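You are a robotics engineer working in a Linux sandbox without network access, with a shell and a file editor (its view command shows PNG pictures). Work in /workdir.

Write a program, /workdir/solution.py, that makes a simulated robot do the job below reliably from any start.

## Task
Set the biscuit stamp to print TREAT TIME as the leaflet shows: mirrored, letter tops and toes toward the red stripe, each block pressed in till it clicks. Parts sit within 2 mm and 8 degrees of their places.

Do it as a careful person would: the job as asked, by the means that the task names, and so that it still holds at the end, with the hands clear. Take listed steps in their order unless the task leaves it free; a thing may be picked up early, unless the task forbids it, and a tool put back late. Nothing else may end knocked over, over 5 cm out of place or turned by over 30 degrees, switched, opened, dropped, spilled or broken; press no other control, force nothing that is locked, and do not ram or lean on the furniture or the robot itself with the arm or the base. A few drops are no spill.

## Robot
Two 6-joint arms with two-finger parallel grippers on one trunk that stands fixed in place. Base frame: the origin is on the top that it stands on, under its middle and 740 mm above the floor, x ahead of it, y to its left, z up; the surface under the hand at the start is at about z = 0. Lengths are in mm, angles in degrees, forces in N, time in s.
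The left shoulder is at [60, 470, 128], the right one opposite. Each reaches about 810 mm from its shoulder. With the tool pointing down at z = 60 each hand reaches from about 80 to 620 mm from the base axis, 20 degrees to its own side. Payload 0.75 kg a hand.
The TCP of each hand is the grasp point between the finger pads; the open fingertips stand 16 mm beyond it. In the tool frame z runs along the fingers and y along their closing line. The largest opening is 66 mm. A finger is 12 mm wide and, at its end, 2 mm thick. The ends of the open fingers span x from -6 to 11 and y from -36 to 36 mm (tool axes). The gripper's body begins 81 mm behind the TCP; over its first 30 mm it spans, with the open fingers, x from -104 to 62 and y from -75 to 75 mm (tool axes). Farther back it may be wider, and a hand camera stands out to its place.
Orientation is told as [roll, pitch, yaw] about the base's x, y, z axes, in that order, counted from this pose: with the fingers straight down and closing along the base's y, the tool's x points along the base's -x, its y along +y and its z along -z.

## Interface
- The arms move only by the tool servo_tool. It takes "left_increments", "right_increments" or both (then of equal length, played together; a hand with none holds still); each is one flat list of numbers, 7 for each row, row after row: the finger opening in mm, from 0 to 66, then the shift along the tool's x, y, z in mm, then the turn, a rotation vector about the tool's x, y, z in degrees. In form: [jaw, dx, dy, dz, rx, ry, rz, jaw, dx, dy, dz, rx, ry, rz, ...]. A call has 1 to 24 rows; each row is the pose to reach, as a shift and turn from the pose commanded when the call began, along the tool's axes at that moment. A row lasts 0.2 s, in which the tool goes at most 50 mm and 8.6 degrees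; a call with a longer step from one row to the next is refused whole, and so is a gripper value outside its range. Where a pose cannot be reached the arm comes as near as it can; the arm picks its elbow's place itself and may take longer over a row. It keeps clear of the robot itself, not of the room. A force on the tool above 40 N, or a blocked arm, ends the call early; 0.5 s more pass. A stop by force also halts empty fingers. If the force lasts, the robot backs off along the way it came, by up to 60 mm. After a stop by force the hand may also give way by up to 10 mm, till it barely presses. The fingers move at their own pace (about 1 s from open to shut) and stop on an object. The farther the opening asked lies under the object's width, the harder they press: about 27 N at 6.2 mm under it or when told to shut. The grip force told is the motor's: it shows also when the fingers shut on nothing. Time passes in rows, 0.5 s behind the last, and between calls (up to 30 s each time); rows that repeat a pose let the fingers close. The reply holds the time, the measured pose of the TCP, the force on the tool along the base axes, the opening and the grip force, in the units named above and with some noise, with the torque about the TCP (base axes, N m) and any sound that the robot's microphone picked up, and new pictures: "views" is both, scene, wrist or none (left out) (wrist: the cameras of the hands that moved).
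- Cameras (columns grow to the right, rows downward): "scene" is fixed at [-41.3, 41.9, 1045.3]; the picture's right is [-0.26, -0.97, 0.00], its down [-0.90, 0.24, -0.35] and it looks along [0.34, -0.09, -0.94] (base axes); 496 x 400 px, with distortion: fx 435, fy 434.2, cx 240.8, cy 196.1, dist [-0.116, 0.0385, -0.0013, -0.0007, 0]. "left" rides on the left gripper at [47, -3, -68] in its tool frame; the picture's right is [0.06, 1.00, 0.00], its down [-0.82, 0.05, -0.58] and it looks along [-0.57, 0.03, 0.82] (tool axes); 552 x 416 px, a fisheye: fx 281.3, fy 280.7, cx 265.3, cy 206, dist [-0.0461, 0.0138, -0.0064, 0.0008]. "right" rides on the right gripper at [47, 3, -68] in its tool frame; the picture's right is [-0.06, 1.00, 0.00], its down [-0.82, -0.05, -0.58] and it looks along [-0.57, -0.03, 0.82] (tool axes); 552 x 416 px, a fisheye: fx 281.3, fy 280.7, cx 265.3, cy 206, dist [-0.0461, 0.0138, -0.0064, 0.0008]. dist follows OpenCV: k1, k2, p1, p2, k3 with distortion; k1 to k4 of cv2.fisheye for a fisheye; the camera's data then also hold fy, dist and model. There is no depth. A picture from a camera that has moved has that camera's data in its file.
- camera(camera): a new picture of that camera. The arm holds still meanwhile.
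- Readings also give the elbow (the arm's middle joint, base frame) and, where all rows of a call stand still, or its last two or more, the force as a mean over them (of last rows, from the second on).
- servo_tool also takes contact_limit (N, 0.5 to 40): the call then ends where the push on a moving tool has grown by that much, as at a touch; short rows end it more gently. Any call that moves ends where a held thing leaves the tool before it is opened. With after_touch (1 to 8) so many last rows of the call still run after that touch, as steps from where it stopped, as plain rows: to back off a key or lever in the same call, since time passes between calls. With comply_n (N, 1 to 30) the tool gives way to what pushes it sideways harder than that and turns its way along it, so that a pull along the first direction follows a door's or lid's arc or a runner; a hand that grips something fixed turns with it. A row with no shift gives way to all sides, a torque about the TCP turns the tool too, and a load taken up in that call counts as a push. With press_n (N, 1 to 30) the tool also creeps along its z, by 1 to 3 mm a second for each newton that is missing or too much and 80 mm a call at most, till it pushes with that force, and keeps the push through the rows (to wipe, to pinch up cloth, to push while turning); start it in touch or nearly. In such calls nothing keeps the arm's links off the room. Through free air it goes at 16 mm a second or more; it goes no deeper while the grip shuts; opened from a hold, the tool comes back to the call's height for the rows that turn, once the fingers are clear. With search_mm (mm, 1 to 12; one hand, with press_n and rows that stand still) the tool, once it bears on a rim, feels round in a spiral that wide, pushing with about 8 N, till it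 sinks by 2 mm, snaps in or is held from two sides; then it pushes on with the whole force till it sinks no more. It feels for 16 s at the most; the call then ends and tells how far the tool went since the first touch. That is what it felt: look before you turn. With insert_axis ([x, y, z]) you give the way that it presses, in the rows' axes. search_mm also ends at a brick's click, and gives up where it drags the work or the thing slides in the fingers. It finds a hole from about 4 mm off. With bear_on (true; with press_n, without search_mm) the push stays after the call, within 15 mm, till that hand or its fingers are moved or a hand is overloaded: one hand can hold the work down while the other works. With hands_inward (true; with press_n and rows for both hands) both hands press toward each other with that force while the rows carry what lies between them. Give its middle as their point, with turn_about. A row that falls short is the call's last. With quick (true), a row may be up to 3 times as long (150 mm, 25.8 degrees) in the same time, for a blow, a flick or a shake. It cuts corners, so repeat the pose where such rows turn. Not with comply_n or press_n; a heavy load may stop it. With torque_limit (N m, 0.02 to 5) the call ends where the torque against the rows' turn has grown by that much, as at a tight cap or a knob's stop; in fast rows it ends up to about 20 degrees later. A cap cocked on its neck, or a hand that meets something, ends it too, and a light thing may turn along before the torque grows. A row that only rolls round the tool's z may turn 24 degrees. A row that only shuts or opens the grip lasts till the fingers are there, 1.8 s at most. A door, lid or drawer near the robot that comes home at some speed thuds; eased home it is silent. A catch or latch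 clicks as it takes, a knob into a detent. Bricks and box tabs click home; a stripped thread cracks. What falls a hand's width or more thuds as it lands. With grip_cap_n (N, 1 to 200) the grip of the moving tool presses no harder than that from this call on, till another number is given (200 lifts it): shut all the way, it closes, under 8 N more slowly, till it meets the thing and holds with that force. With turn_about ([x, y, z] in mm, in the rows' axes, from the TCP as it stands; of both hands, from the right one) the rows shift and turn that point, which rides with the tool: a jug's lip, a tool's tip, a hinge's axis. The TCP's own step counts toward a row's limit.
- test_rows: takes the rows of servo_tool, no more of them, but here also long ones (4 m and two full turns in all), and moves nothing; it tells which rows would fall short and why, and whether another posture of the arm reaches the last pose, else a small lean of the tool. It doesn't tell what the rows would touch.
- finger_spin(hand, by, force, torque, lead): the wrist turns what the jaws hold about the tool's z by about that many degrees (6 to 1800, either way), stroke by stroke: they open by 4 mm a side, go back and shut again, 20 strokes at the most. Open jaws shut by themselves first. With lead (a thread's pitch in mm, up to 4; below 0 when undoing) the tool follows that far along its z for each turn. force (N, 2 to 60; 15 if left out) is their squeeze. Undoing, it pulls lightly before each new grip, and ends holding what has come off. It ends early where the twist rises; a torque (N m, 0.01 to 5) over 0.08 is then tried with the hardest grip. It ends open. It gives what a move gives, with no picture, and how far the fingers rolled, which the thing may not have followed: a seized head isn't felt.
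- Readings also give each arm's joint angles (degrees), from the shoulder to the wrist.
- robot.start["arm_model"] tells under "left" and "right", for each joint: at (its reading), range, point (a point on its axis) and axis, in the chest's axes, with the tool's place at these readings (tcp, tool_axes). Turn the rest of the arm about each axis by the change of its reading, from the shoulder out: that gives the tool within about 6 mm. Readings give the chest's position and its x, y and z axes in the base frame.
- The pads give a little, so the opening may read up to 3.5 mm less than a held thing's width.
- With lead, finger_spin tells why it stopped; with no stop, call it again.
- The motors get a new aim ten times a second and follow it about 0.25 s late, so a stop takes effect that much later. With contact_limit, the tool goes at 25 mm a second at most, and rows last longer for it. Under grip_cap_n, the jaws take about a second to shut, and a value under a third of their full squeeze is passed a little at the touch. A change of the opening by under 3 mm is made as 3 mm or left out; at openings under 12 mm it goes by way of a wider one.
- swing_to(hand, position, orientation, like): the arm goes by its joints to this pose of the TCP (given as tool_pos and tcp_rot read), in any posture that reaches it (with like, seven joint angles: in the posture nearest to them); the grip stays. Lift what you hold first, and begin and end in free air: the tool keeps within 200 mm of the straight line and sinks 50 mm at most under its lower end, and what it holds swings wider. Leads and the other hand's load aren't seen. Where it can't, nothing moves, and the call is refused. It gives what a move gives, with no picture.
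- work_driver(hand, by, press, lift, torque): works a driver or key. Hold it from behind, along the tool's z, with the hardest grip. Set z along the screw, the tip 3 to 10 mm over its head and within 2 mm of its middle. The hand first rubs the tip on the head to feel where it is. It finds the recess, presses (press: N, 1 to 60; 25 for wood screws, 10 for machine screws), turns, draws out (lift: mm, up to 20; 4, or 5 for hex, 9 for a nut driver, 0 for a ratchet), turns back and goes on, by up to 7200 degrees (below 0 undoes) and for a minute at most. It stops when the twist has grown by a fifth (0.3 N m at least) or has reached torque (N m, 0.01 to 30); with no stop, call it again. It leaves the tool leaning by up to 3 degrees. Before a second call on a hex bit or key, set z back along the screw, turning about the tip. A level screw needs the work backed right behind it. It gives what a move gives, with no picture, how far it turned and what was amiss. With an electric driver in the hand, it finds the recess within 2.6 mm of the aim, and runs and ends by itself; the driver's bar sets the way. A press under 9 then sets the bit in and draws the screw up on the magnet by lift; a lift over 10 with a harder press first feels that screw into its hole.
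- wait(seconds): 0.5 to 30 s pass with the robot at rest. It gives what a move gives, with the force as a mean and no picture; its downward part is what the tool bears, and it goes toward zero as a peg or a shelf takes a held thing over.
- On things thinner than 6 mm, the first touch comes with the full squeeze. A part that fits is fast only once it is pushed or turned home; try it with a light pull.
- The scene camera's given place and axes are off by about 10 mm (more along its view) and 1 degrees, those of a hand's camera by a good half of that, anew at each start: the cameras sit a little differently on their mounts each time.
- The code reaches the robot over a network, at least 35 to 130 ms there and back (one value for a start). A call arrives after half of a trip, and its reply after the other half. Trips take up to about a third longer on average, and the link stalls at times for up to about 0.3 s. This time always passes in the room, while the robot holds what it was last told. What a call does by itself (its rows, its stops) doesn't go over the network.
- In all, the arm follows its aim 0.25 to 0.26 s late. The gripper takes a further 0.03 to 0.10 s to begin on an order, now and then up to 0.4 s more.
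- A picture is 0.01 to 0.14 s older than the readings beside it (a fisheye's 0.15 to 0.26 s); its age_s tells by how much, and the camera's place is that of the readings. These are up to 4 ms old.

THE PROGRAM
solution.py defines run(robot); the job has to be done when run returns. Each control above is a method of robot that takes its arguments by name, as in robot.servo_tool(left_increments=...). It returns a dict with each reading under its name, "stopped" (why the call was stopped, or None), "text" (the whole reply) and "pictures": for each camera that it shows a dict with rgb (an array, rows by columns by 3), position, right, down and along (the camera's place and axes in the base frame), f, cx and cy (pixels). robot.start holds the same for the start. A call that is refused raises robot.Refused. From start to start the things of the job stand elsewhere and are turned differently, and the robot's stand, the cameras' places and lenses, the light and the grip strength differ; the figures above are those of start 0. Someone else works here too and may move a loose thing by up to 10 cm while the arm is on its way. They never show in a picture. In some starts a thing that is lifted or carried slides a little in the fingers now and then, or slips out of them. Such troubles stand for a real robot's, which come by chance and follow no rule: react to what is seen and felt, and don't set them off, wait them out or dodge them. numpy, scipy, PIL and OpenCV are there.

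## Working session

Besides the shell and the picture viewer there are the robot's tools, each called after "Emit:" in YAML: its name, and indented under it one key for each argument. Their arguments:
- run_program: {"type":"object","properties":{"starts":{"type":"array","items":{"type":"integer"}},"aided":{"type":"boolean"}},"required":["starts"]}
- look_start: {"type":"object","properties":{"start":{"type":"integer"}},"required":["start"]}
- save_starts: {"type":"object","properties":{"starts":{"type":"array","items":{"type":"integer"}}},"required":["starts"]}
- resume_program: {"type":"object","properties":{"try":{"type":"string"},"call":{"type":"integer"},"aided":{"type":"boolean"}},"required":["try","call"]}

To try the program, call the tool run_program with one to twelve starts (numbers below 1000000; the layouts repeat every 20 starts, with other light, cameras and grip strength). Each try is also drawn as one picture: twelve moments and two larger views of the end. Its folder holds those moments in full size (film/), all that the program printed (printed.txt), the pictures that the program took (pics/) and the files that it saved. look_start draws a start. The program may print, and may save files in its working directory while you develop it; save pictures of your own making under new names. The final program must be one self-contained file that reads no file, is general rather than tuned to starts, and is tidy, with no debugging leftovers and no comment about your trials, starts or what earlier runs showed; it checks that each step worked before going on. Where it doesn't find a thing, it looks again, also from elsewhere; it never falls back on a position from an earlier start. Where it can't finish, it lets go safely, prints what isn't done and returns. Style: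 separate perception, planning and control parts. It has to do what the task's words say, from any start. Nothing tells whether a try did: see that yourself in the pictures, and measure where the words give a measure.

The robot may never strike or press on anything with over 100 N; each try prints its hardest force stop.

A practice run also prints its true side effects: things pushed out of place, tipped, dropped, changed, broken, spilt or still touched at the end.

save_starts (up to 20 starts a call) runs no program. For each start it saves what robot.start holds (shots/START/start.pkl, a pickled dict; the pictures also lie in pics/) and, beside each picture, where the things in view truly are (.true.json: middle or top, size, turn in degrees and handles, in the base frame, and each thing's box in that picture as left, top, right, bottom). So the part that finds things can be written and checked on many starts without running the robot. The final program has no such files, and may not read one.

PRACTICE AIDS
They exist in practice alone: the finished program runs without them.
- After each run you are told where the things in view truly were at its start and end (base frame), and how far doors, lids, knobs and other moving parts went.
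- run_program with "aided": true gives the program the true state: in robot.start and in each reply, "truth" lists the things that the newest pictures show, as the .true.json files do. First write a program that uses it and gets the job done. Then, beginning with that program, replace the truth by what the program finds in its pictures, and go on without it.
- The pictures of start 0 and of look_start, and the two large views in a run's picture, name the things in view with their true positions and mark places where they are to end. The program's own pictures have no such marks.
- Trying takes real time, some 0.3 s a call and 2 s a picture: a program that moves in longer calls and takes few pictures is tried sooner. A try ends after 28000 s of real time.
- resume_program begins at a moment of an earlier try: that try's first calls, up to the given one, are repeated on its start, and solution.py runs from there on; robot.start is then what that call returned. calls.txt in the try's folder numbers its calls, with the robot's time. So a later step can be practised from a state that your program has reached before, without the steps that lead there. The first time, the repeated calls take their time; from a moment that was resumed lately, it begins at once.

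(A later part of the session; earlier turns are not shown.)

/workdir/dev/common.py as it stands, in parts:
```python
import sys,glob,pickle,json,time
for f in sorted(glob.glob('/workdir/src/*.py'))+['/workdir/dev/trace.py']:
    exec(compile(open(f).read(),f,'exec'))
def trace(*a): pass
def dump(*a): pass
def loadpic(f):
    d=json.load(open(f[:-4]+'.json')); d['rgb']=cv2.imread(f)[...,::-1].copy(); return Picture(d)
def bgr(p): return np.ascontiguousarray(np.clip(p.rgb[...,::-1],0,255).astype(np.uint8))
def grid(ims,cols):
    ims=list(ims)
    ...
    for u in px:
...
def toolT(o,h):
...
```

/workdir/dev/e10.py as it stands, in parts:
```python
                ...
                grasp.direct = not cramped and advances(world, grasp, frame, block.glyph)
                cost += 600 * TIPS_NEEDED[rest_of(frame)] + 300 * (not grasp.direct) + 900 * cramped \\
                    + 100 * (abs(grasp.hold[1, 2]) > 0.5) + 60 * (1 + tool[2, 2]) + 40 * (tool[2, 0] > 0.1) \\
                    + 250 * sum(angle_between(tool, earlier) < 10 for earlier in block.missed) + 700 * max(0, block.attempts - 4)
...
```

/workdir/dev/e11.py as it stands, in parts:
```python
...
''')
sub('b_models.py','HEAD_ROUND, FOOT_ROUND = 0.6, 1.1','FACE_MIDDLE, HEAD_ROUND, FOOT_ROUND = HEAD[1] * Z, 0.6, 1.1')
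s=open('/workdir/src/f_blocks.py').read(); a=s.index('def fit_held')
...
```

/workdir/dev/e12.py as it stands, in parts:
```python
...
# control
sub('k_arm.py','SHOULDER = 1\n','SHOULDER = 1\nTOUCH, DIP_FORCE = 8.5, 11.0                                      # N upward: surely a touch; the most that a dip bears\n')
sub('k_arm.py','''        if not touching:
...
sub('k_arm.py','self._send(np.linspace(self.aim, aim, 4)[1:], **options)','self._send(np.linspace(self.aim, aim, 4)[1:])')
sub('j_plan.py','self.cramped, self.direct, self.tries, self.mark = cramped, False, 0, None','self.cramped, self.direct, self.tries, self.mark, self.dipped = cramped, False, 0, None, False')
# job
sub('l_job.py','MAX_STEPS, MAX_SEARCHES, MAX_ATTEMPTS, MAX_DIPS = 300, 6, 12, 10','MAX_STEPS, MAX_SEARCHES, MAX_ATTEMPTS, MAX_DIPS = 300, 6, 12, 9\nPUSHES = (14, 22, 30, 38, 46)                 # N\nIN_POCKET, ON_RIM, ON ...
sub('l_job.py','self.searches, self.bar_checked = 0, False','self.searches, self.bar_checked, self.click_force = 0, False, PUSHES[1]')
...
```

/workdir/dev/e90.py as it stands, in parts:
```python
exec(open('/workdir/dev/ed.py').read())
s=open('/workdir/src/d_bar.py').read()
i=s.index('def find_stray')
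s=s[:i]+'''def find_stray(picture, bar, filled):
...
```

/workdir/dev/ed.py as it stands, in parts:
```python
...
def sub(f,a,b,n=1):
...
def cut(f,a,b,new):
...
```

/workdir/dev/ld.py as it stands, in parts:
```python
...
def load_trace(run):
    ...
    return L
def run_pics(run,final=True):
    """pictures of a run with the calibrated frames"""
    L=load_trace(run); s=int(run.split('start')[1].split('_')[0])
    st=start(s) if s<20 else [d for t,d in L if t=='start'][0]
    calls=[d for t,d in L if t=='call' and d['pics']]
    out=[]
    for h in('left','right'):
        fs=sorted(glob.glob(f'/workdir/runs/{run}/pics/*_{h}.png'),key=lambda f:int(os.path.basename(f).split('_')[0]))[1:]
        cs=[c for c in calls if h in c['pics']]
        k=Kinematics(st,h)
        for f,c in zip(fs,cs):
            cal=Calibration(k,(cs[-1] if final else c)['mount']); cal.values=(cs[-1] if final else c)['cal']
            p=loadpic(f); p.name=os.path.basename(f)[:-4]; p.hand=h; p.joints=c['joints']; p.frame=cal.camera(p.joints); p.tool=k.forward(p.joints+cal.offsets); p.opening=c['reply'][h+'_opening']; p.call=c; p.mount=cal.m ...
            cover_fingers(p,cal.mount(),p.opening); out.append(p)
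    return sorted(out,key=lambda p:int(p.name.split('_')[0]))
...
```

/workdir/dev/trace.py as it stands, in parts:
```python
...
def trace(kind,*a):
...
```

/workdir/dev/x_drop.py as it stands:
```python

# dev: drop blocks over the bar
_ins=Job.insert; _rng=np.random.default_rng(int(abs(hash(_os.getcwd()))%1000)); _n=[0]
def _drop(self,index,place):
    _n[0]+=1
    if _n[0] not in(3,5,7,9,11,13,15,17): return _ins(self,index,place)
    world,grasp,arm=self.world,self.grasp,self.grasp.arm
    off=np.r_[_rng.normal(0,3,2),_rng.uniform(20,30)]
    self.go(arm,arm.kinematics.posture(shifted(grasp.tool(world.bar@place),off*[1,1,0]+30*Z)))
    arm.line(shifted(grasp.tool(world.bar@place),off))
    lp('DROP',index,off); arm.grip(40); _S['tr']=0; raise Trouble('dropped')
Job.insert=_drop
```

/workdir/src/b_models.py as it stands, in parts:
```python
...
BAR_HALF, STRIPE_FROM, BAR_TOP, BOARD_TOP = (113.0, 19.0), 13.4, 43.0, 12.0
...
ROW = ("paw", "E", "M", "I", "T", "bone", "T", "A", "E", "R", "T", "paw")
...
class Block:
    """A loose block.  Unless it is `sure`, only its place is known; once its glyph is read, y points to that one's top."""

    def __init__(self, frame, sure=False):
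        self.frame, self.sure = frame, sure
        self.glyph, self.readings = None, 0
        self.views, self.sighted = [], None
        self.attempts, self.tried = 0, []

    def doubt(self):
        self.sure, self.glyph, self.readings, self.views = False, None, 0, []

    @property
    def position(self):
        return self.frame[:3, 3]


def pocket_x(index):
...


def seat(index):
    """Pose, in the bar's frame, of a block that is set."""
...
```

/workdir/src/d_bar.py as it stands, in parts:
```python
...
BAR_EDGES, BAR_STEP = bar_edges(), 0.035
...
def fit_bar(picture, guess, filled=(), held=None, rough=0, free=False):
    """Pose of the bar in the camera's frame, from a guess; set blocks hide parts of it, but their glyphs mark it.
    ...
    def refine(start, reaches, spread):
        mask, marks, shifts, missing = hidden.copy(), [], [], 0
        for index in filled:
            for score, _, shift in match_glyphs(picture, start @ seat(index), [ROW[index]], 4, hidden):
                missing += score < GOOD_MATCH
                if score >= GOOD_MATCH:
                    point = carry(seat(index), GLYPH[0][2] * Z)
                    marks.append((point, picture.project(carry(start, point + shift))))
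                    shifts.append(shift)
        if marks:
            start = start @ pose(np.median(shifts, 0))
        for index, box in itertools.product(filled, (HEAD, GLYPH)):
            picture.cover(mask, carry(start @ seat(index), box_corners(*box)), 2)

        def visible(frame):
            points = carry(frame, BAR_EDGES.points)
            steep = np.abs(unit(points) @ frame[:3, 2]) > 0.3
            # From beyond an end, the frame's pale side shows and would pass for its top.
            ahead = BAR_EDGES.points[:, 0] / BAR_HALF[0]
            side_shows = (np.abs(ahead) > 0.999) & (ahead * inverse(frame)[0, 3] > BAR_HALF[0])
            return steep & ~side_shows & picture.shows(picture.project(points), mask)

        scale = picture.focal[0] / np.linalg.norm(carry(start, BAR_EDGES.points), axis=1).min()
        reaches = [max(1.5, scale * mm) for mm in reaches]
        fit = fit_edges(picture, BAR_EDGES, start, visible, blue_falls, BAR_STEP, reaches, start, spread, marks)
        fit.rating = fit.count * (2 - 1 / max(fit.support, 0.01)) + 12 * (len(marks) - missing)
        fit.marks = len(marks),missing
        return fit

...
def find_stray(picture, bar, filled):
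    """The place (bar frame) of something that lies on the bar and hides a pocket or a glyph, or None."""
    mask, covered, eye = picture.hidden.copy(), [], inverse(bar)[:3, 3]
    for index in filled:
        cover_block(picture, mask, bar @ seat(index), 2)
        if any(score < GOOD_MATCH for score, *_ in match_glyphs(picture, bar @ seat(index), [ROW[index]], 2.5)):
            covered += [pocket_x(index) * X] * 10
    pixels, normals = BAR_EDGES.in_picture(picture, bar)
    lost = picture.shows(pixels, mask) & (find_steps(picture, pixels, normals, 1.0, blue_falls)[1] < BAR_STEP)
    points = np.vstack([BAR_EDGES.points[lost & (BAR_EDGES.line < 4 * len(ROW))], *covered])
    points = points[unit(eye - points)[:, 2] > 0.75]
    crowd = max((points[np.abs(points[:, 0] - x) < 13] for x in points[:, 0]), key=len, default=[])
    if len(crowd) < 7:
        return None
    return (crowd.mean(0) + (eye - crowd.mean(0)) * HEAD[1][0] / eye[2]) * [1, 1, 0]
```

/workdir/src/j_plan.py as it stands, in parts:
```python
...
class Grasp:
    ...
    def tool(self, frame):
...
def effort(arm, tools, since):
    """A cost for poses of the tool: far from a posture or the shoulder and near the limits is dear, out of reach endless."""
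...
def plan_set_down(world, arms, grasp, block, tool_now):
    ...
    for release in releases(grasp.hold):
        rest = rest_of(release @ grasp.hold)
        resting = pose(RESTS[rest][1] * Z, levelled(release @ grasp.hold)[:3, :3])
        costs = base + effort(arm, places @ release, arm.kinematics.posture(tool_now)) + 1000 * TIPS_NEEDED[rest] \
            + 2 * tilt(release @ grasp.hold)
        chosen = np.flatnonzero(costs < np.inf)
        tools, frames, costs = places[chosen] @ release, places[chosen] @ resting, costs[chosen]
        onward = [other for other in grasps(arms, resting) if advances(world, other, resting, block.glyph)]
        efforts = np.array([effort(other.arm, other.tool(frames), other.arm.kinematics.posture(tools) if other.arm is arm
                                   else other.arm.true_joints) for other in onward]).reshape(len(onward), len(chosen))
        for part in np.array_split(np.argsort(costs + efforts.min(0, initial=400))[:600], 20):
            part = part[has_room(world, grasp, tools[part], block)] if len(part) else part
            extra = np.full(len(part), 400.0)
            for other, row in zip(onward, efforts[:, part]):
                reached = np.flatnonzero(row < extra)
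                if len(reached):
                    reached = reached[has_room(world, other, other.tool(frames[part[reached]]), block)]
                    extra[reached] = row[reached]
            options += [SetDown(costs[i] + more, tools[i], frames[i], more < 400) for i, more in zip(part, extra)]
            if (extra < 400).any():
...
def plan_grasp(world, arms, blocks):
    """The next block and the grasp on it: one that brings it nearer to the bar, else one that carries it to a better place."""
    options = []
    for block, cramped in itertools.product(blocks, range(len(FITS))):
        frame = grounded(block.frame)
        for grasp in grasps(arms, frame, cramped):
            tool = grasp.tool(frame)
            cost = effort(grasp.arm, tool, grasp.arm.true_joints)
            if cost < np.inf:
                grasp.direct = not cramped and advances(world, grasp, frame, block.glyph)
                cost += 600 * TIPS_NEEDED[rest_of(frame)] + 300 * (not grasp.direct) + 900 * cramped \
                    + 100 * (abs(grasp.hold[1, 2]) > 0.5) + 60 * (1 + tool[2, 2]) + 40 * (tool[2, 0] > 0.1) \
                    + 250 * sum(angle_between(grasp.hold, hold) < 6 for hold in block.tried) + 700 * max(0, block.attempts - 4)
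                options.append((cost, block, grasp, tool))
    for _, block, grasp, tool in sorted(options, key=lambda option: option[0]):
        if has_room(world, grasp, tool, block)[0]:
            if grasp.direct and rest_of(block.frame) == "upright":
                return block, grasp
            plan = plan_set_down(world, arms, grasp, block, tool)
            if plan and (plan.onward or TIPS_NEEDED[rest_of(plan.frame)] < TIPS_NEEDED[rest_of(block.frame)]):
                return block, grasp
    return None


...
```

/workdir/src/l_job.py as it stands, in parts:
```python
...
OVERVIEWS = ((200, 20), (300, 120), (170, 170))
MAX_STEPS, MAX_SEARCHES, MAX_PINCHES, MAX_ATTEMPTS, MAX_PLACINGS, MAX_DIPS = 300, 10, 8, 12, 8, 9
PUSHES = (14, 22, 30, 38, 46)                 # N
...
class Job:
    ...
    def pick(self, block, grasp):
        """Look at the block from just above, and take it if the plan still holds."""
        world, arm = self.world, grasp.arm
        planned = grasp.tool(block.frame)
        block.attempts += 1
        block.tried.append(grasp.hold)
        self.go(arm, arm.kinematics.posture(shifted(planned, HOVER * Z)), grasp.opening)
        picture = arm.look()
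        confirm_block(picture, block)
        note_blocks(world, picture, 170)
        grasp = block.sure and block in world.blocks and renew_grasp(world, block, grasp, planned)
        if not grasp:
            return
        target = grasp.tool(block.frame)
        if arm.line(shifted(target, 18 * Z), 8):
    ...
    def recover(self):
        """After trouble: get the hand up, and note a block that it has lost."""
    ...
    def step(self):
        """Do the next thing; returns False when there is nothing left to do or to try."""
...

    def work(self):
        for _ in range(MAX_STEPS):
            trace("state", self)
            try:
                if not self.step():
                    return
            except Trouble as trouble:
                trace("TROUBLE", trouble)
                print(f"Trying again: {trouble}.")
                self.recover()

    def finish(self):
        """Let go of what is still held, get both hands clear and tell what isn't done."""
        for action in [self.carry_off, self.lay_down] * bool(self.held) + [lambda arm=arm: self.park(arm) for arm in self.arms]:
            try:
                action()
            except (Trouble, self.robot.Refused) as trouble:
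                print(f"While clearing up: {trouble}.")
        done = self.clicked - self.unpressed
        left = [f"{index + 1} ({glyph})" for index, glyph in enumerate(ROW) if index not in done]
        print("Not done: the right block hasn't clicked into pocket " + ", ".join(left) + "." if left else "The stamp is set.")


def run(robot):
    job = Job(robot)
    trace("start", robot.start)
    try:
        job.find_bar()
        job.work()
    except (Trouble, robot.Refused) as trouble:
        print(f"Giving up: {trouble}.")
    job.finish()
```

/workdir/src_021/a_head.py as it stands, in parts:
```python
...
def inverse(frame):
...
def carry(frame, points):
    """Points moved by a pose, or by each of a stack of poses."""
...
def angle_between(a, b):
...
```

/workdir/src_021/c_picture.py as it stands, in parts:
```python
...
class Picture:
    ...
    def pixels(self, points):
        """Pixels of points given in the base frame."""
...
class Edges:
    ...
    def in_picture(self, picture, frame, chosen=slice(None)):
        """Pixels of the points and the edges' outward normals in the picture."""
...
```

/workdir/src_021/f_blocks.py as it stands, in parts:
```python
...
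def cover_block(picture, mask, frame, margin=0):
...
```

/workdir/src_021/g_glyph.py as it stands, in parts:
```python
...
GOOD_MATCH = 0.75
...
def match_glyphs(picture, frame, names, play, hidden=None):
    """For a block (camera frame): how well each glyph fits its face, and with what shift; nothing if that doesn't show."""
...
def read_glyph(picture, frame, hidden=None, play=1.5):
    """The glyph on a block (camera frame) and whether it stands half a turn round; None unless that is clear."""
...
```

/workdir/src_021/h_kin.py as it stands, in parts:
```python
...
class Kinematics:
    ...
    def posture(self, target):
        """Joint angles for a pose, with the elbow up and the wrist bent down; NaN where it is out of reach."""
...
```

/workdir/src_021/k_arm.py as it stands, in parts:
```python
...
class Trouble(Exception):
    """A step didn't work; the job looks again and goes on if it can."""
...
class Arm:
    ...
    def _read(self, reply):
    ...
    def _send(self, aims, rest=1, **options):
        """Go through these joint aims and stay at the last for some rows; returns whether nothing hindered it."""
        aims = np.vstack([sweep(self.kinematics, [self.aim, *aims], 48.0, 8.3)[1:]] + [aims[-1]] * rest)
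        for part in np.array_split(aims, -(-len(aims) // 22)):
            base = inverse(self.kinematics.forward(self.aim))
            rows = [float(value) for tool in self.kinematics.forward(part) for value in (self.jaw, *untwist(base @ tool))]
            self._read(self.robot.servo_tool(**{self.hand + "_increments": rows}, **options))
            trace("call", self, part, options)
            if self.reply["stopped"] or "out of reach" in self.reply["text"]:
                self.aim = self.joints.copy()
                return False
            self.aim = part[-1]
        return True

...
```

```bash
cd /workdir && cat src/g_stock.py src/g_glyph.py; sed -n 1,242p src/f_blocks.py
```

```text
# ---- keeping stock of the loose blocks ----------------------------------------

def note_glyph(picture, block, hidden=None):
    """Read a block's glyph, if the picture shows it."""
    found = read_glyph(picture, inverse(picture.frame) @ block.frame, hidden)
    trace("glyph", picture, block, found)
    if found:
        block.readings = block.readings + 1 if found == (block.glyph, False) else 1
        block.glyph, block.frame = found[0], block.frame @ HALF_TURN if found[1] else block.frame


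def confirm_block(picture, block):
    """Bring a block's pose up to date from a close picture, or doubt it if it isn't there."""
    fit = refit(picture, block.frame)
    trace("refit", picture, fit, block.frame)
    near = distance(fit.frame, block.frame) < 3.5 and angle_between(fit.frame, block.frame) < 4
    if fit.rating > 1 or fit.support > 0.65 and fit.rating > 0.6 or near and fit.support > 0.55 and fit.rating > 0.15:
        block.frame = levelled(fit.frame)
        note_glyph(picture, block)
    else:
        block.doubt()


def block_at(picture, blocks, spot):
    """The block, if any, that a pale spot in this picture belongs to."""
    eye = picture.frame[:3, 3]
    misses = [np.linalg.norm(np.cross(block.position - eye, unit(spot - eye))) for block in blocks]
    return blocks[int(np.argmin(misses))] if blocks and min(misses) < 20 else None


def loose_spots(world, picture, within):
    """Pale spots that aren't part of the bar, the leaflet or the robot."""
    camera = inverse(picture.frame) @ world.bar
    picture.cover(picture.hidden, carry(camera, box_corners(*BAR)), 1)
    for index in world.filled:
        picture.cover(picture.hidden, carry(camera @ seat(index), box_corners(*BLOCK)), 3)
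    spots = find_spots(picture, within)
    return [spot for spot in spots if world.in_work_area(spot) and world.distances(spot, blocks=[]) > 4]


def note_spots(world, picture, within):
    """Add the spots of a picture from afar as blocks that still need a close look."""
    for spot in loose_spots(world, picture, within):
        if block_at(picture, world.blocks, spot) is None:
            world.blocks.append(Block(pose(spot)))


def note_blocks(world, picture, within):
    """Identify what a close picture shows, apart from the blocks that are known already."""
    for spot in loose_spots(world, picture, within):
        known = block_at(picture, world.blocks, spot)
        if known is not None and known.sure:
            continue
        fit = identify(picture, spot, world.levels(spot))
        trace("identify", picture, fit, spot)
        enough = 0.75 - 0.08 * max(0, len(known.views) - 1) if known else 0.75     # a crowded block never rates high
        if fit.rating > enough and shows_whole(picture, fit.frame[:3, 3]):
            block = known or Block(None)
            block.frame, block.sure = levelled(fit.frame), True
            note_glyph(picture, block)
            world.blocks = [other for other in world.blocks if other is not known
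                            and distance(other.frame, block.frame) > (15 if other.sure else 25)] + [block]
        elif known is not None and (fit.rating > 0.3 or world.inside_board(spot) > -15 or not shows_whole(picture, spot)):
            known.frame, known.sighted = pose(spot), picture
        elif known is None and fit.rating > 0.4:
            world.blocks.append(Block(pose(spot)))


# ---- the glyphs -------------------------------------------------------------

def strokes(*lines, width=1.7):
    """The bars that make up lines through points of a letter's grid."""
    bars = []
    for line in lines:
        points = 2.88 * np.array(line)
            beyond, aside = unit(b - a) * 0.3, unit(b - a)[::-1] * [1, -1] * width / 2
            bars.append(np.array([a - beyond + aside, a - beyond - aside, b + beyond - aside, b + beyond + aside]))
    return bars


def discs(*circles):
    angles = np.linspace(0, 2 * np.pi, 20, endpoint=False)
    return [np.c_[x + radius * np.cos(angles), y + radius * np.sin(angles)] for x, y, radius in circles]


# Convex parts of the glyphs as they stand on the blocks (mirrored), top toward +y.
GLYPHS = {
    "I": strokes([(0, 3), (0, -3)]),
    "T": strokes([(0, 3), (0, -3)], [(-2, 3), (2, 3)]),
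    "E": strokes([(-2, 3), (2, 3), (2, -3), (-2, -3)], [(2, 0), (-1, 0)]),
    "M": strokes([(-2, -3), (-2, 3), (0, -1), (2, 3), (2, -3)]),
    "A": strokes([(-2, -3), (0, 3), (2, -3)], [(-1.33, -1), (1.33, -1)]),
    "R": strokes([(2, -3), (2, 3), (-1, 3), (-2, 2), (-2, 1), (-1, 0), (2, 0)], [(0, 0), (-2, -3)]),
    "bone": strokes([(0, 2), (0, -2)], width=3.2) + discs(*itertools.product((-2.25, 2.25), (-6.75, 6.75), [2.6])),
    "paw": discs((0, -3.95, 3.8), (-5.65, 1.65, 1.5), (5.65, 1.65, 1.5), (-2.2, 5.8, 1.5), (2.2, 5.8, 1.5))}
SYMMETRIC = ("I", "bone")
HALF_TURN = pose(rotation=turn(180 * Z))
GOOD_MATCH = 0.75
CELL, FACE = 0.25, np.array([30, 44])     # the grid on which a block's face is looked at, and its half size in cells


def glyph_image(name, eye):
    """What a raised glyph hides of the head's top, seen from an eye in the block's frame."""
    image = np.zeros(4 * (2 * FACE[::-1] + 1), np.uint8)
    gain = (eye[2] - GLYPH[0][2]) / (eye[2] - GLYPH[1][2])
    for part in GLYPHS[name]:
        points = 4 * (np.vstack([part, eye[:2] + (part - eye[:2]) * gain]) / CELL + FACE) + 1.5
        cv2.fillConvexPoly(image, cv2.convexHull(np.rint(16 * points).astype(np.int32)), 255, shift=4)
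    image = cv2.resize(image, None, fx=0.25, fy=0.25, interpolation=cv2.INTER_AREA)
    return cv2.GaussianBlur(image.astype(np.float32), (0, 0), 0.35 / CELL)


def match_glyphs(picture, frame, names, play, hidden=None):
    """For a block (camera frame): how well each glyph fits its face, and with what shift; nothing if that doesn't show."""
    eye, rim = inverse(frame)[:3, 3], int(play / CELL)
    flat, shown = picture.flatten(frame @ pose(GLYPH[0][2] * Z), *(np.arange(-n, n + 1) * CELL for n in FACE + rim), hidden)
    if eye[2] < 0.55 * np.linalg.norm(eye) or shown[rim:-rim, rim:-rim].mean() < 0.9:
        return []
    brown = np.log((flat[..., 0] + 4) / (flat[..., 1] + 4))     # unlike darkness, this doesn't follow the shadows
    ground, glyph = np.percentile(brown[rim:-rim, rim:-rim], (25, 93))
    brown = np.clip((brown - ground) / (0.7 * (glyph - ground) + 1e-3), 0, 1).astype(np.float32)
    matches = []
    for name in names:
        match = cv2.matchTemplate(brown, glyph_image(name, eye), cv2.TM_CCOEFF_NORMED)
        _, score, _, place = cv2.minMaxLoc(cv2.resize(match, None, fx=4, fy=4, interpolation=cv2.INTER_CUBIC))
        matches.append((score, name, np.r_[((np.array(place) + 0.5) / 4 - 0.5 - rim) * CELL, 0]))
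    return matches


def rank_glyphs(picture, frame, hidden=None, play=1.5):
    """(score, glyph, whether half a turn round) for all that a block's face may show, the best first."""
    matches = [(score, name, False) for score, name, _ in match_glyphs(picture, frame, GLYPHS, play, hidden)]
    matches += [(score, name, True) for score, name, _ in
                match_glyphs(picture, frame @ HALF_TURN, set(GLYPHS) - set(SYMMETRIC), play, hidden)]
    return sorted(matches, reverse=True)


def read_glyph(picture, frame, hidden=None, play=1.5):
    """The glyph on a block (camera frame) and whether it stands half a turn round; None unless that is clear."""
    matches = rank_glyphs(picture, frame, hidden, play)
    read_glyph.matches = matches
    return matches[0][1:] if matches and matches[0][0] > GOOD_MATCH and matches[0][0] - matches[1][0] > 0.06 else None


def find_mark(picture, frame, name, play, hidden):
    """The pixel of the middle of a block's face (camera frame), told by its glyph, or None."""
    for score, _, shift in match_glyphs(picture, frame, [name] if name else [], play, hidden):
        if score > GOOD_MATCH:
            return picture.project(carry(frame, shift + FACE_MIDDLE))
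    return None


# ---- the blocks -------------------------------------------------------------

def hits_box(eye, through, box, beyond):
    """Whether rays from the eye through points meet a box, before those points or beyond them too."""
    rays = through - eye
    rays[np.abs(rays) < 1e-9] = 1e-9
    a, b = (box[0] - eye) / rays, (box[1] - eye) / rays
    enter, leave = np.minimum(a, b).max(1), np.maximum(a, b).min(1)
    return (enter < leave) & (beyond | (enter < 1))


class BlockEdges(Edges):
    """The edges of a block's head and foot, which are a little rounded."""

    def __init__(self, spacing):
        lines, faces, radii = [], [], []
        for (low, high), radius in ((HEAD, HEAD_ROUND), (FOOT, FOOT_ROUND)):
            middle, half = (low + high) / 2, (high - low) / 2 - radius
            for along, a, b in ((X, Y, Z), (Y, X, Z), (Z, X, Y)):
                for first, second in itertools.product((a, -a), (b, -b)):
                    if low is HEAD[0] or second[2] < 1:
                        centre, reach = middle + half * (first + second), (half - 0.7) * along
                        lines.append((centre - reach, centre + reach, first + second))
                        faces.append((first, second))
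                        radii.append(radius)
        super().__init__(lines, spacing)
        self.core, self.faces, self.radius = self.points, np.array(faces)[self.line], np.array(radii)[self.line, None]

    def seen_from(self, frame):
        """Set the points on the rounded edges for this view; returns which are outline and which creases."""
        eye = inverse(frame)[:3, 3]
        facing = ((eye - self.core)[:, None] * self.faces).sum(-1) > 0
        rim = facing[:, 0] != facing[:, 1]
        across = unit(np.cross(self.along, eye - self.core))
        across *= np.sign((across * self.outward).sum(1, keepdims=True))
        across = np.where(rim[:, None], across, unit(self.outward))
        self.points = self.core + self.radius * across
        outside = self.points + 0.8 * across
        outline = rim & ~np.any([hits_box(eye, outside, box, True) for box in (HEAD, FOOT, GLYPH)], 0)
        self.unhidden = facing.any(1) & ~np.any([hits_box(eye, outside, box, False) for box in (HEAD, FOOT)], 0)
        return outline, self.unhidden & ~rim


BLOCK_EDGES = BlockEdges(1.2)


def cover_block(picture, mask, frame, margin=0):
    for box in (HEAD, FOOT, GLYPH):
        picture.cover(mask, carry(frame, box_corners(*box)), margin)


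def pale_falls(gradient, colour):
    """A block is redder than the board and bluer than the wood."""
    level = colour.max(1, keepdims=True) + 25
    return np.maximum(-gradient[..., 0] / level[..., 0], -gradient[..., 2] / level[..., 2])


def fit_block(picture, frame, reaches, spread, hidden=None, mark=None):
    """Pose of a block in the camera's frame from its outline; reaches are in mm.

    A mark, the pixel of its face's middle, stands in for the edges that run close by the glyph.
    """
    def visible(frame):
        outline, _ = BLOCK_EDGES.seen_from(frame)
        if mark is not None:
            outline &= ~hits_box(inverse(frame)[:3, 3], BLOCK_EDGES.points, (GLYPH[0] - [1.5, 1, 0], GLYPH[1] + [1.5, 1, 0]), False)
        return outline & picture.shows(picture.project(carry(frame, BLOCK_EDGES.points)), hidden)

    scale = picture.focal[0] / np.linalg.norm(frame[:3, 3])
    return fit_edges(picture, BLOCK_EDGES, frame, visible, pale_falls, 0.03, [max(1.2, scale * mm) for mm in reaches],
                     frame, spread, [] if mark is None else [(FACE_MIDDLE, mark)] * 5)


def paleness(rgb):
    return np.log(np.minimum(rgb[..., 0], 1.25 * rgb[..., 2]) + 15)


def find_spots(picture, within):
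    """Places of pale spots of a block's size that the camera sees from above, at most `within` from it."""
    cell, height, eye = 2.5, 22.0, picture.frame[:3, 3]
    xs, ys = (np.arange(max(low, middle - within), min(high, middle + within), cell)
              for middle, low, high in zip(eye, (-120, -680), (680, 680)))
    flat, shown = picture.flatten(inverse(picture.frame) @ pose(height * Z), xs, ys)
    pale = cv2.GaussianBlur(paleness(flat), (0, 0), 0.8)
    ground = cv2.morphologyEx(pale, cv2.MORPH_OPEN, cv2.getStructuringElement(cv2.MORPH_ELLIPSE, (19, 19)))
    rise = cv2.GaussianBlur((pale - ground) * shown, (0, 0), 2.2)
    rows, columns = np.nonzero((rise == cv2.dilate(rise, np.ones((13, 13), np.uint8))) & (rise > 0.3) & shown)
    spots = np.c_[xs[columns], ys[rows], np.full(len(rows), height)]
    reach = np.linalg.norm(spots - eye, axis=1)
    return spots[(reach < within) & (eye[2] - height > 0.4 * reach)]


# How a block can rest: its rotation at yaw 0, the height of its origin, and the yaws that look different.
RESTS = {"flat": (turn(-90 * Y), 8.5, 360), "on edge": (turn(90 * X), 12.0, 360),
         "upright": (np.eye(3), 14.5, 180), "inverted": (turn(180 * X), 10.5, 180)}
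COARSE_EDGES = BlockEdges(2.5)
RESTING_SPREAD = np.array([4.0, 4.0, 1.3, 1.0, 1.0, 8.0])


def rest_of(frame):
    """The name of the rest that is nearest to a pose."""
    axis = np.abs(frame[2, :3]).argmax()
    return ("flat", "on edge", "upright" if frame[2, 2] > 0 else "inverted")[axis]


def levelled(frame):
    """A block's pose with its tilt from the nearest rest taken out."""
    axis = np.abs(frame[2, :3]).argmax()
    up = frame[:3, axis] * np.sign(frame[2, axis])
    return pose(frame[:3, 3], turn(unit(np.cross(up, Z)) * np.degrees(np.arccos(min(up[2], 1.0)))) @ frame[:3, :3])


def fit_resting(picture, frame, reaches):
    """A block's pose in the base frame, held near its level and its rest; a face in view has to show a glyph."""
    spread = np.sqrt(np.kron(np.eye(2), frame[:3, :3].T ** 2) @ RESTING_SPREAD ** 2)
    fit = fit_block(picture, inverse(picture.frame) @ frame, reaches, spread)
    fit.rating = rate_block(picture, fit.frame) if fit.count else -1.0
    for score, *_ in rank_glyphs(picture, fit.frame)[:1] if fit.rating > 0 else []:
        fit.rating += np.clip(2 * (score - 0.8), -0.4, 0.25 * (rest_of(frame) == "upright"))
    fit.frame = picture.frame @ fit.frame
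    return fit


def rate_block(picture, frame, hidden=None):
    """How well a block at this pose (camera frame) explains the picture: near 1 if it does."""
    middle, scale = picture.project(frame[:3, 3]), picture.focal[0] / np.linalg.norm(frame[:3, 3])
    low, high = (np.clip(middle + way * 30 * scale, 0, picture.size).astype(int) for way in (-1, 1))
    window, eye = np.s_[low[1]:high[1], low[0]:high[0]], inverse(frame)[:3, 3]
    body, glyph, seams = np.zeros((3, *picture.hidden.shape), np.uint8)
    for mask, box in ((body, HEAD), (body, FOOT), (glyph, GLYPH)):
        picture.cover(mask, carry(frame, box_corners(*box)))
    outline, crease = BLOCK_EDGES.seen_from(frame)
    for line in np.unique(BLOCK_EDGES.line[BLOCK_EDGES.unhidden]):
        ends = BLOCK_EDGES.points[BLOCK_EDGES.unhidden & (BLOCK_EDGES.line == line)][[0, -1]]
        cv2.polylines(seams, [np.rint(picture.project(carry(frame, ends))).astype(np.int32)], False, 1, int(1.5 * scale) + 2)
    if eye[2] < HEAD[0][2]:
        picture.cover(seams, carry(frame, box_corners(HEAD[0], HEAD[1] * [1, 1, -1])), 2)
    body, glyph, seams, colour = body[window], glyph[window], seams[window], picture.smooth[window]
    shown = (picture.hidden if hidden is None else hidden)[window] == 0
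    if eye[2] < HEAD[1][2]:
        glyph = glyph & ~body

    def grown(mask, pixels):
        return cv2.dilate(mask, np.ones((3, 3), np.uint8), iterations=int(pixels)) > 0

    inside = ~grown(1 - body | glyph, 2) & shown
    if inside.sum() < 20:
        return -1.0
    around, area = grown(body, 5 * scale) & ~grown(body, 1) & shown, body.sum()
    pale = paleness(colour)
    cream = np.median(colour[inside & (pale >= np.percentile(pale[inside], 60))], 0)
    tint = np.log((colour[..., 0] + 5) / (colour[..., 2] + 5) * (cream[2] + 5) / (cream[0] + 5))
    shade, red = pale - paleness(cream), np.clip((redness(colour) - redness(cream) - 0.17) / 0.1, 0, 1)
    creamy = (tint > -0.12) & (tint < 0.2 - 0.35 * shade)
    busy = np.hypot(*np.gradient(pale)) > 0.06
    marked = (glyph > 0) & shown
    faults = (1 - creamy[inside].mean(),
              2 * (around & creamy & (shade > -0.35)).sum() / area,
              3 * (busy & inside & (seams == 0)).sum() / area,
              2 * (red * (shade < -0.7))[(around | inside) & ~grown(glyph, 2)].sum() / area,
              max(0, marked.sum() - 4 * (shade[marked] < -0.6).sum()) / area)
    pixels, normals = BLOCK_EDGES.in_picture(picture, frame, outline)
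    weight = picture.shows(pixels, hidden) * np.linalg.norm(
        np.cross(unit(BLOCK_EDGES.points[outline] - eye), BLOCK_EDGES.along[outline]), axis=1)
    _, size = find_steps(picture, pixels, normals, 1.0, pale_falls)
    edges = (weight * np.minimum(size / 0.05, 1)).sum() / (weight.sum() + 1)
    rate_block.parts = (edges, *faults)
    return float(edges - sum(faults))


def shows_whole(picture, position):
    """Whether nothing hides a block at this place."""
    ring = np.array([turn(angle * Z) @ X for angle in range(0, 360, 30)]) * 15
    centre = carry(inverse(picture.frame), position)
    return bool(picture.shows(picture.project(np.vstack([centre, centre + ring]))).all())


def identify(picture, spot, levels):
    """The best fit of a resting block to the pale spot at this place."""
    camera = inverse(picture.frame)
    pixel = picture.pixels(spot)
    scale = picture.focal[0] / np.linalg.norm(carry(camera, spot))
    blurred = np.log(cv2.GaussianBlur(picture.rgb[..., ::2], (0, 0), 0.7 * scale) + 25)
    slopes = np.dstack([cv2.Sobel(blurred, cv2.CV_32F, *order, scale=scale / 8) for order in ((1, 0), (0, 1))])
    shifts = scale * np.array(list(itertools.product(np.arange(-10, 10.1, 1.25), repeat=2)))
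    guesses = []
    for level, (rotation, height, period) in itertools.product(levels, RESTS.values()):
        middle = picture.on_level(pixel, level + height)[0]
        scored = []
        for yaw in range(0, period, 10):
            frame = camera @ pose(middle, turn(yaw * Z) @ rotation)
            outline, crease = COARSE_EDGES.seen_from(frame)
            pixels, normals = COARSE_EDGES.in_picture(picture, frame, outline | crease)
            slope, outline = picture.sample(pixels + shifts[:, None], slopes), outline[outline | crease]
            rise = slope[..., :2] * normals[:, :1] + slope[..., 2:] * normals[:, 1:]
            fall = np.where(outline, np.maximum(0, -rise.min(-1)), np.abs(rise[..., 0]))
            scores = (fall / (fall + 0.08)) @ np.where(outline, 1, 0.6) / (outline.sum() + 0.3 * (~outline).sum())
            scored.append((scores.max(), yaw, pixel + shifts[scores.argmax()]))
        for before, (score, yaw, place), after in zip(scored[-1:] + scored, scored, scored[1:] + scored[:1]):
            if score >= max(before[0], after[0]):
                guesses.append((score, pose(picture.on_level(place, level + height)[0], turn(yaw * Z) @ rotation)))
    guesses.sort(key=lambda guess: -guess[0])
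    fits = [fit_resting(picture, frame, (1.5, 1.2, 0.8, 0.5)) for _, frame in guesses[:5 + 5 * len(levels)]]
    identify.fits = fits
    return max(fits, key=lambda fit: fit.rating)


def refit(picture, frame):
    """The best fit of a resting block near the pose that it is thought to have."""
    fits = []
    for shift in itertools.product((0, -4, 4), (0, -4, 4), (0,)):
        fits.append(fit_resting(picture, shifted(frame, shift), (3, 2, 1.2, 0.8, 0.5)))
        if fits[-1].rating > 0.88 and fits[-1].support > 0.75:
            break
    return max(fits, key=lambda fit: fit.rating)


def fit_held(picture, hold, glyph):
    """Pose, in the tool frame, of the block between the fingers; it may have slid or turned on the pads."""
    camera = inverse(picture.frame) @ picture.tool
    mark = find_mark(picture, camera @ hold, glyph, 8, picture.beyond_lens)

    def fit_from(start, reaches, spread):
        if mark is not None:
            face, ray = carry(camera @ start, FACE_MIDDLE), picture.rays(mark)[0]
            start = shifted(start, (ray * (ray @ face) - face) @ camera[:3, :3])
        spread = np.sqrt(np.kron(np.eye(2), start[:3, :3].T ** 2) @ np.array(spread) ** 2)
        fit = fit_block(picture, camera @ start, reaches, spread, picture.beyond_lens, mark)
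        fit.rating = rate_block(picture, fit.frame, picture.beyond_lens) + fit.support if fit.count else -1.0
        fit.frame = inverse(camera) @ fit.frame
        return fit

    best = fit_from(hold, (2, 1.5, 1, 0.5), (1.5, 1, 1.5, 0.5, 1.5, 0.5))
    if best.support < 0.8:
        for x, z, angle in itertools.product((-4, 0, 4) if mark is None else (0,), (-5, 0, 5), (-16, -8, 0, 8, 16)):
            start = pose(hold[:3, 3] + [x, 0, z], turn(angle * Y) @ hold[:3, :3])
            fit = fit_from(start, (2.5, 2, 1.2, 0.8, 0.5), (3, 1, 3, 0.5, 5, 0.5))
            if fit.rating > best.rating + 0.1:
                best = fit
    return best
```

```bash
cd /workdir && python - <<'EOF'
exec(open('/workdir/dev/ld.py').read())
P=run_pics('025_start3')
ims=[]
for t in(1293,2261):
    p=min(P,key=lambda p:abs(p.call['reply']['t']-t)); im=bgr(p)
    for q in([321.4,-48.8,23.9],[313.8,64,27]): cv2.circle(im,tuple(np.rint(p.pixels(np.array(q))).astype(int)),14,(0,255,0),1)
    ims.append(im)
cv2.imwrite('v/a.png',np.hstack(ims))
EOF
```

```text
(no output)
```

View /workdir/v/a.png

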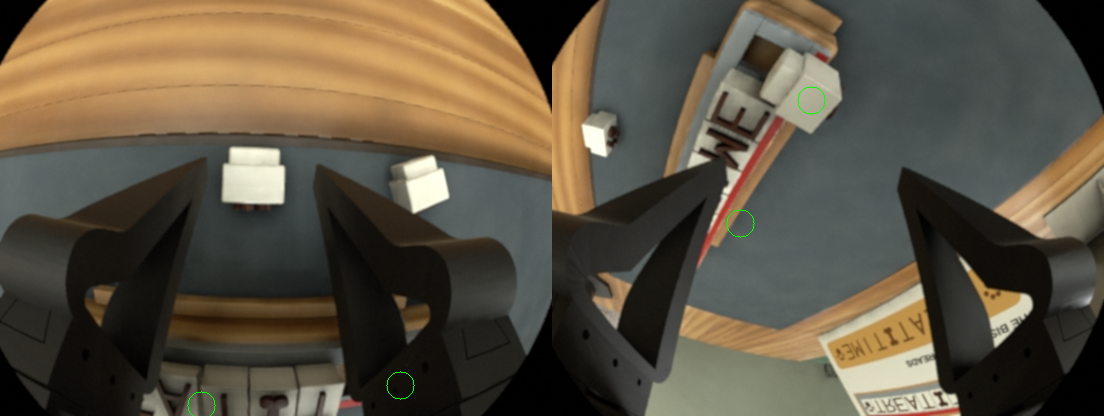

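```bash
cd /workdir && cat > dev/e91.py <<'EOF'
exec(open('/workdir/dev/ed.py').read())
sub('d_bar.py','''    for index in filled:
        cover_block(picture, mask, bar @ seat(index), 2)
        if any(score < GOOD_MATCH for score, *_ in match_glyphs(picture, bar @ seat(index), [ROW[index]], 2.5)):
            covered += [pocket_x(index) * X] * 10
''','''    for index, glyph in enumerate(ROW):
        if index in filled:
            cover_block(picture, mask, bar @ seat(index), 2)
            amiss = any(score < GOOD_MATCH for score, *_ in match_glyphs(picture, bar @ seat(index), [glyph], 2.5))
        else:
            amiss = read_glyph(picture, bar @ seat(index), play=2.5) is not None
        covered += [pocket_x(index) * X] * 10 * amiss
''')
sub('d_bar.py','lost & (BAR_EDGES.line < 4 * len(ROW))','lost & (np.abs(BAR_EDGES.points[:, 0]) < BAR_HALF[0] - 1)')
sub('d_bar.py','"""The place (bar frame) of something that lies on the bar and hides a pocket or a glyph, or None."""','"""The place (bar frame) of a block that lies on the bar or stands in a pocket that should be empty, or None."""')
sub('b_models.py','self.attempts, self.tried = 0, []','self.attempts, self.carries, self.tried = 0, 0, []')
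sub('b_models.py','''    @property
    def position''','''    def times_tried(self, hold):
        return sum(angle_between(hold, earlier) < 6 for earlier in self.tried)

    @property
    def position''')
sub('j_plan.py','''300 * (not grasp.direct) + 900 * cramped \\
''','''300 * (1 + block.carries) * (not grasp.direct) \\
''')
sub('j_plan.py','''                    + 100 * (abs(grasp.hold[1, 2]) > 0.5) + 60''','''                    + 900 * cramped + 100 * (abs(grasp.hold[1, 2]) > 0.5) + 60''')
sub('j_plan.py','250 * sum(angle_between(grasp.hold, hold) < 6 for hold in block.tried)','250 * block.times_tried(grasp.hold)')
sub('j_plan.py','''        efforts = np.array([effort(other.arm, other.tool(frames), other.arm.kinematics.posture(tools) if other.arm is arm
                                   else other.arm.true_joints) for other in onward]).reshape(len(onward), len(chosen))
''','''        efforts = np.array([
            effort(other.arm, other.tool(frames), arm.kinematics.posture(tools) if other.arm is arm else other.arm.true_joints)
            + 100 * min(2, block.times_tried(other.hold)) for other in onward]).reshape(len(onward), len(chosen))
''')
sub('l_job.py','''        block.attempts += 1
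''','''        block.attempts += 1
        block.carries += not grasp.direct
''')
sub('k_arm.py','''            self._read(self.robot.servo_tool(**{self.hand + "_increments": rows}, **options))
''','''            try:
                self._read(self.robot.servo_tool(**{self.hand + "_increments": rows}, **options))
            except self.robot.Refused as refusal:
                raise Trouble(f"a move was refused ({refusal})") from refusal
''')
sub('l_job.py','MAX_STEPS, MAX_SEARCHES, MAX_PINCHES, MAX_ATTEMPTS, MAX_PLACINGS, MAX_DIPS = 300, 10, 8, 12, 8, 9','''MAX_STEPS, MAX_TROUBLES, MAX_SEARCHES, MAX_PINCHES = 400, 40, 10, 10     # in the whole job
MAX_ATTEMPTS, MAX_PLACINGS, MAX_DIPS = 14, 8, 9                          # for one block''')
cut('l_job.py','    def work(self):','    def finish(self):','''    def work(self):
        troubles = recovered = 0
        for _ in range(MAX_STEPS):
            trace("state", self)
            try:
                if recovered < troubles:
                    recovered = troubles
                    self.recover()
                if troubles > MAX_TROUBLES or not self.step():
                    return
            except Trouble as trouble:
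                trace("TROUBLE", trouble)
                print(f"Trying again: {trouble}.")
                troubles += 1

''')
sub('l_job.py','except (Trouble, self.robot.Refused) as trouble:','except Trouble as trouble:')
sub('l_job.py','''    except (Trouble, robot.Refused) as trouble:
        print(f"Giving up: {trouble}.")
    job.finish()''','''    except (Trouble, robot.Refused) as trouble:
        print(f"Giving up: {trouble}.")
    finally:
        job.finish()''')
EOF
cat dev/ed.py; python dev/e91.py; sed -n '/def work/,$p' src/l_job.py
cat > dev/t55.py <<'EOF'
exec(open('/workdir/dev/ld.py').read())
for run in sys.argv[1:]:
    P=run_pics(run); S=[d for k,d in load_trace(run) if k=='state']; o=[]
    for l in open(f'/workdir/runs/{run}/out.txt',errors='ignore'):
        if 'VIEW' not in l and ' stray' not in l: continue
        t=float(l.split()[0]); p=min(P,key=lambda p:abs(p.call['reply']['t']-t)); w=[s for s in S if s['t']<t-1][-1]['world']
        fit=fit_bar(p,inverse(p.frame)@w['bar'],w['filled']); s=find_stray(p,fit.frame,w['filled'])
        o.append(f'{t:.0f}'+('-' if s is None else str(carry(p.frame@fit.frame,s)[:2].round().astype(int))))
    print(run,*o)
EOF
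python dev/t55.py 024_start65 024_start3 024_start14 025_start14 025_start3 025_start65
```

```text
import os; os.chdir('/workdir')
def sub(f,a,b,n=1):
    f='src/'+f if not f.startswith('dev') else f
    s=open(f).read(); assert a in s,(f,a); open(f,'w').write(s.replace(a,b,n))
def cut(f,a,b,new):
    f='src/'+f; s=open(f).read(); i=s.index(a); j=s.index(b,i) if b else len(s); open(f,'w').write(s[:i]+new+s[j:])
    def work(self):
        troubles = recovered = 0
        for _ in range(MAX_STEPS):
            trace("state", self)
            try:
                if recovered < troubles:
                    recovered = troubles
                    self.recover()
                if troubles > MAX_TROUBLES or not self.step():
                    return
            except Trouble as trouble:
                trace("TROUBLE", trouble)
                print(f"Trying again: {trouble}.")
                troubles += 1

    def finish(self):
        """Let go of what is still held, get both hands clear and tell what isn't done."""
        for action in [self.carry_off, self.lay_down] * bool(self.held) + [lambda arm=arm: self.park(arm) for arm in self.arms]:
            try:
                action()
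            except Trouble as trouble:
                print(f"While clearing up: {trouble}.")
        done = self.clicked - self.unpressed
        left = [f"{index + 1} ({glyph})" for index, glyph in enumerate(ROW) if index not in done]
        print("Not done: the right block hasn't clicked into pocket " + ", ".join(left) + "." if left else "The stamp is set.")


def run(robot):
    job = Job(robot)
    trace("start", robot.start)
    try:
        job.find_bar()
        job.work()
    except (Trouble, robot.Refused) as trouble:
        print(f"Giving up: {trouble}.")
    finally:
        job.finish()bash:  8995 Killed                     python dev/t55.py 024_start65 024_start3 024_start14 025_start14 025_start3 025_start65
```

```bash
cd /workdir && sed -i 's/def run_pics(run,final=True):/def run_pics(run,final=True,times=None):/; s/        for f,c in zip(fs,cs):/        for f,c in zip(fs,cs):\n            if times is not None and not any(abs(c["reply"]["t"]-t)<1.01 for t in times): continue/' dev/ld.py
cat > dev/t55.py <<'EOF'
exec(open('/workdir/dev/ld.py').read())
for run in sys.argv[1:]:
    T=[float(l.split()[0]) for l in open(f'/workdir/runs/{run}/out.txt',errors='ignore') if 'VIEW' in l or ' stray' in l]
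    P=run_pics(run,times=T); S=[d for k,d in load_trace(run) if k=='state']; o=[]
    for t in T:
        p=min(P,key=lambda p:abs(p.call['reply']['t']-t)); w=[s for s in S if s['t']<t-1][-1]['world']
        fit=fit_bar(p,inverse(p.frame)@w['bar'],w['filled']); s=find_stray(p,fit.frame,w['filled'])
        o.append(f'{t:.0f}'+('-' if s is None else str(carry(p.frame@fit.frame,s)[:2].round().astype(int))))
    print(run,*o,flush=True)
EOF
python dev/t55.py 024_start65 024_start3 024_start14 025_start14 025_start3 025_start65; free -m; df -h /workdir | tail -1; du -sh runs
```

```text
024_start65 341- 343- 453- 455- 605- 607- 714- 716- 769- 771- 839- 841- 904- 906[232 -70]
024_start3 357- 360- 484- 486- 648- 650- 709- 711- 789- 792- 851- 854- 1000[278 -31] 1005[283 -33]
024_start14 413[284 -49] 415[284 -53] 545- 548[278 -53] 724- 726[278 -51] 792- 796[287 -48] 856[279  11] 859[286 -51] 977[283   9] 979[286 -53] 1049[279   8] 1052[281 -50]
025_start14 321[283  16] 469- 477[294 -55] 956[294   7] 1074[277  80] 1222[286  -1] 1348[274  71] 1541- 1549[289 -45] 1628- 1637[291 -44] 1688- 1696[290 -45] 1746- 1754[290 -45] 1814- 1822[290 -45] 1881- 1889[291 -43] 1942- 1950[292 -45] 1998- 2006[292 -44] 2059- 2067[292 -45]
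025_start3 294[291  61] 430- 438[ 285 -112] 609- 617[289 -43] 768[286  35] 1041[287  -6] 1049- 1224[287  -6] 1232- 1478[285 -12] 1696[286  84] 1738[298  81] 1746[286 -55] 1803[296  84] 1811[284 -54] 1924[298  82] 1933[286 -54] 1984[295  80] 1992[285 -54] 2068[298  81] 2076[286 -55] 2150[298  81] 2158[287 -54] 2218- 2226[286 -54]
025_start65 402- 411[231   9] 549[232  88] 784[239  37]
               total        used        free      shared  buff/cache   available
Mem:            3984         347        3492          13         373        3636
Swap:              0           0           0
/dev/vda        252G  6.7G   75G   9% /
3.6G	runs
```

```bash
cd /workdir && cat > dev/e92.py <<'EOF'
exec(open('/workdir/dev/ed.py').read())
cut('d_bar.py','    for index, glyph in enumerate(ROW):\n        if index in filled:','    pixels, normals = BAR_EDGES.in_picture(picture, bar)\n    lost','''    for index in set(range(len(ROW))) - filled:
        if read_glyph(picture, bar @ seat(index), play=2.5):
            return pocket_x(index) * X
    for index in filled:
        cover_block(picture, mask, bar @ seat(index), 2)
        if any(score < GOOD_MATCH for score, *_ in match_glyphs(picture, bar @ seat(index), [ROW[index]], 2.5)):
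            covered += [pocket_x(index) * X] * 10
''')
EOF
python dev/e92.py; python dev/t55.py 025_start14 025_start3 | cut -c1-400; sed -i 's/if _n\[0\] not in(3,5,7,9,11,13,15,17)/if _n[0] not in(4,8,11,13,15)/; s/_rng.normal(0,3,2),_rng.uniform(20,30)/_rng.normal(0,1.5,2),_rng.uniform(16,26)/' dev/x_drop.py; ./b.sh dev/x_drop.py
```

```text
025_start14 321[283  16] 469[290 -21] 477[291 -57] 956[294   7] 1074[277  80] 1222[289  -2] 1348[274  71] 1541[289 -40] 1549[289 -39] 1628- 1637[289 -39] 1688[290 -39] 1696[289 -39] 1746[289 -39] 1754[289 -39] 1814[289 -40] 1822[289 -39] 1881[289 -40] 1889[289 -39] 1942[289 -40] 1950[289 -39] 1998[289 -39] 2006[289 -39] 2059[289 -39] 2067[289 -39]
025_start3 294[291  61] 430[287 -31] 438[ 285 -112] 609- 617[289 -43] 768[286  35] 1041[287 -13] 1049[286 -13] 1224[287 -13] 1232[286 -13] 1478[287  77] 1696[286 -49] 1738[286 -48] 1746[286 -48] 1803[286 -48] 1811[286 -48] 1924[286 -48] 1933[286 -48] 1984[286 -48] 1992[286 -48] 2068[286 -48] 2076[286 -48] 2150[286 -48] 2158[286 -48] 2218[286 -48] 2226[286 -48]
```

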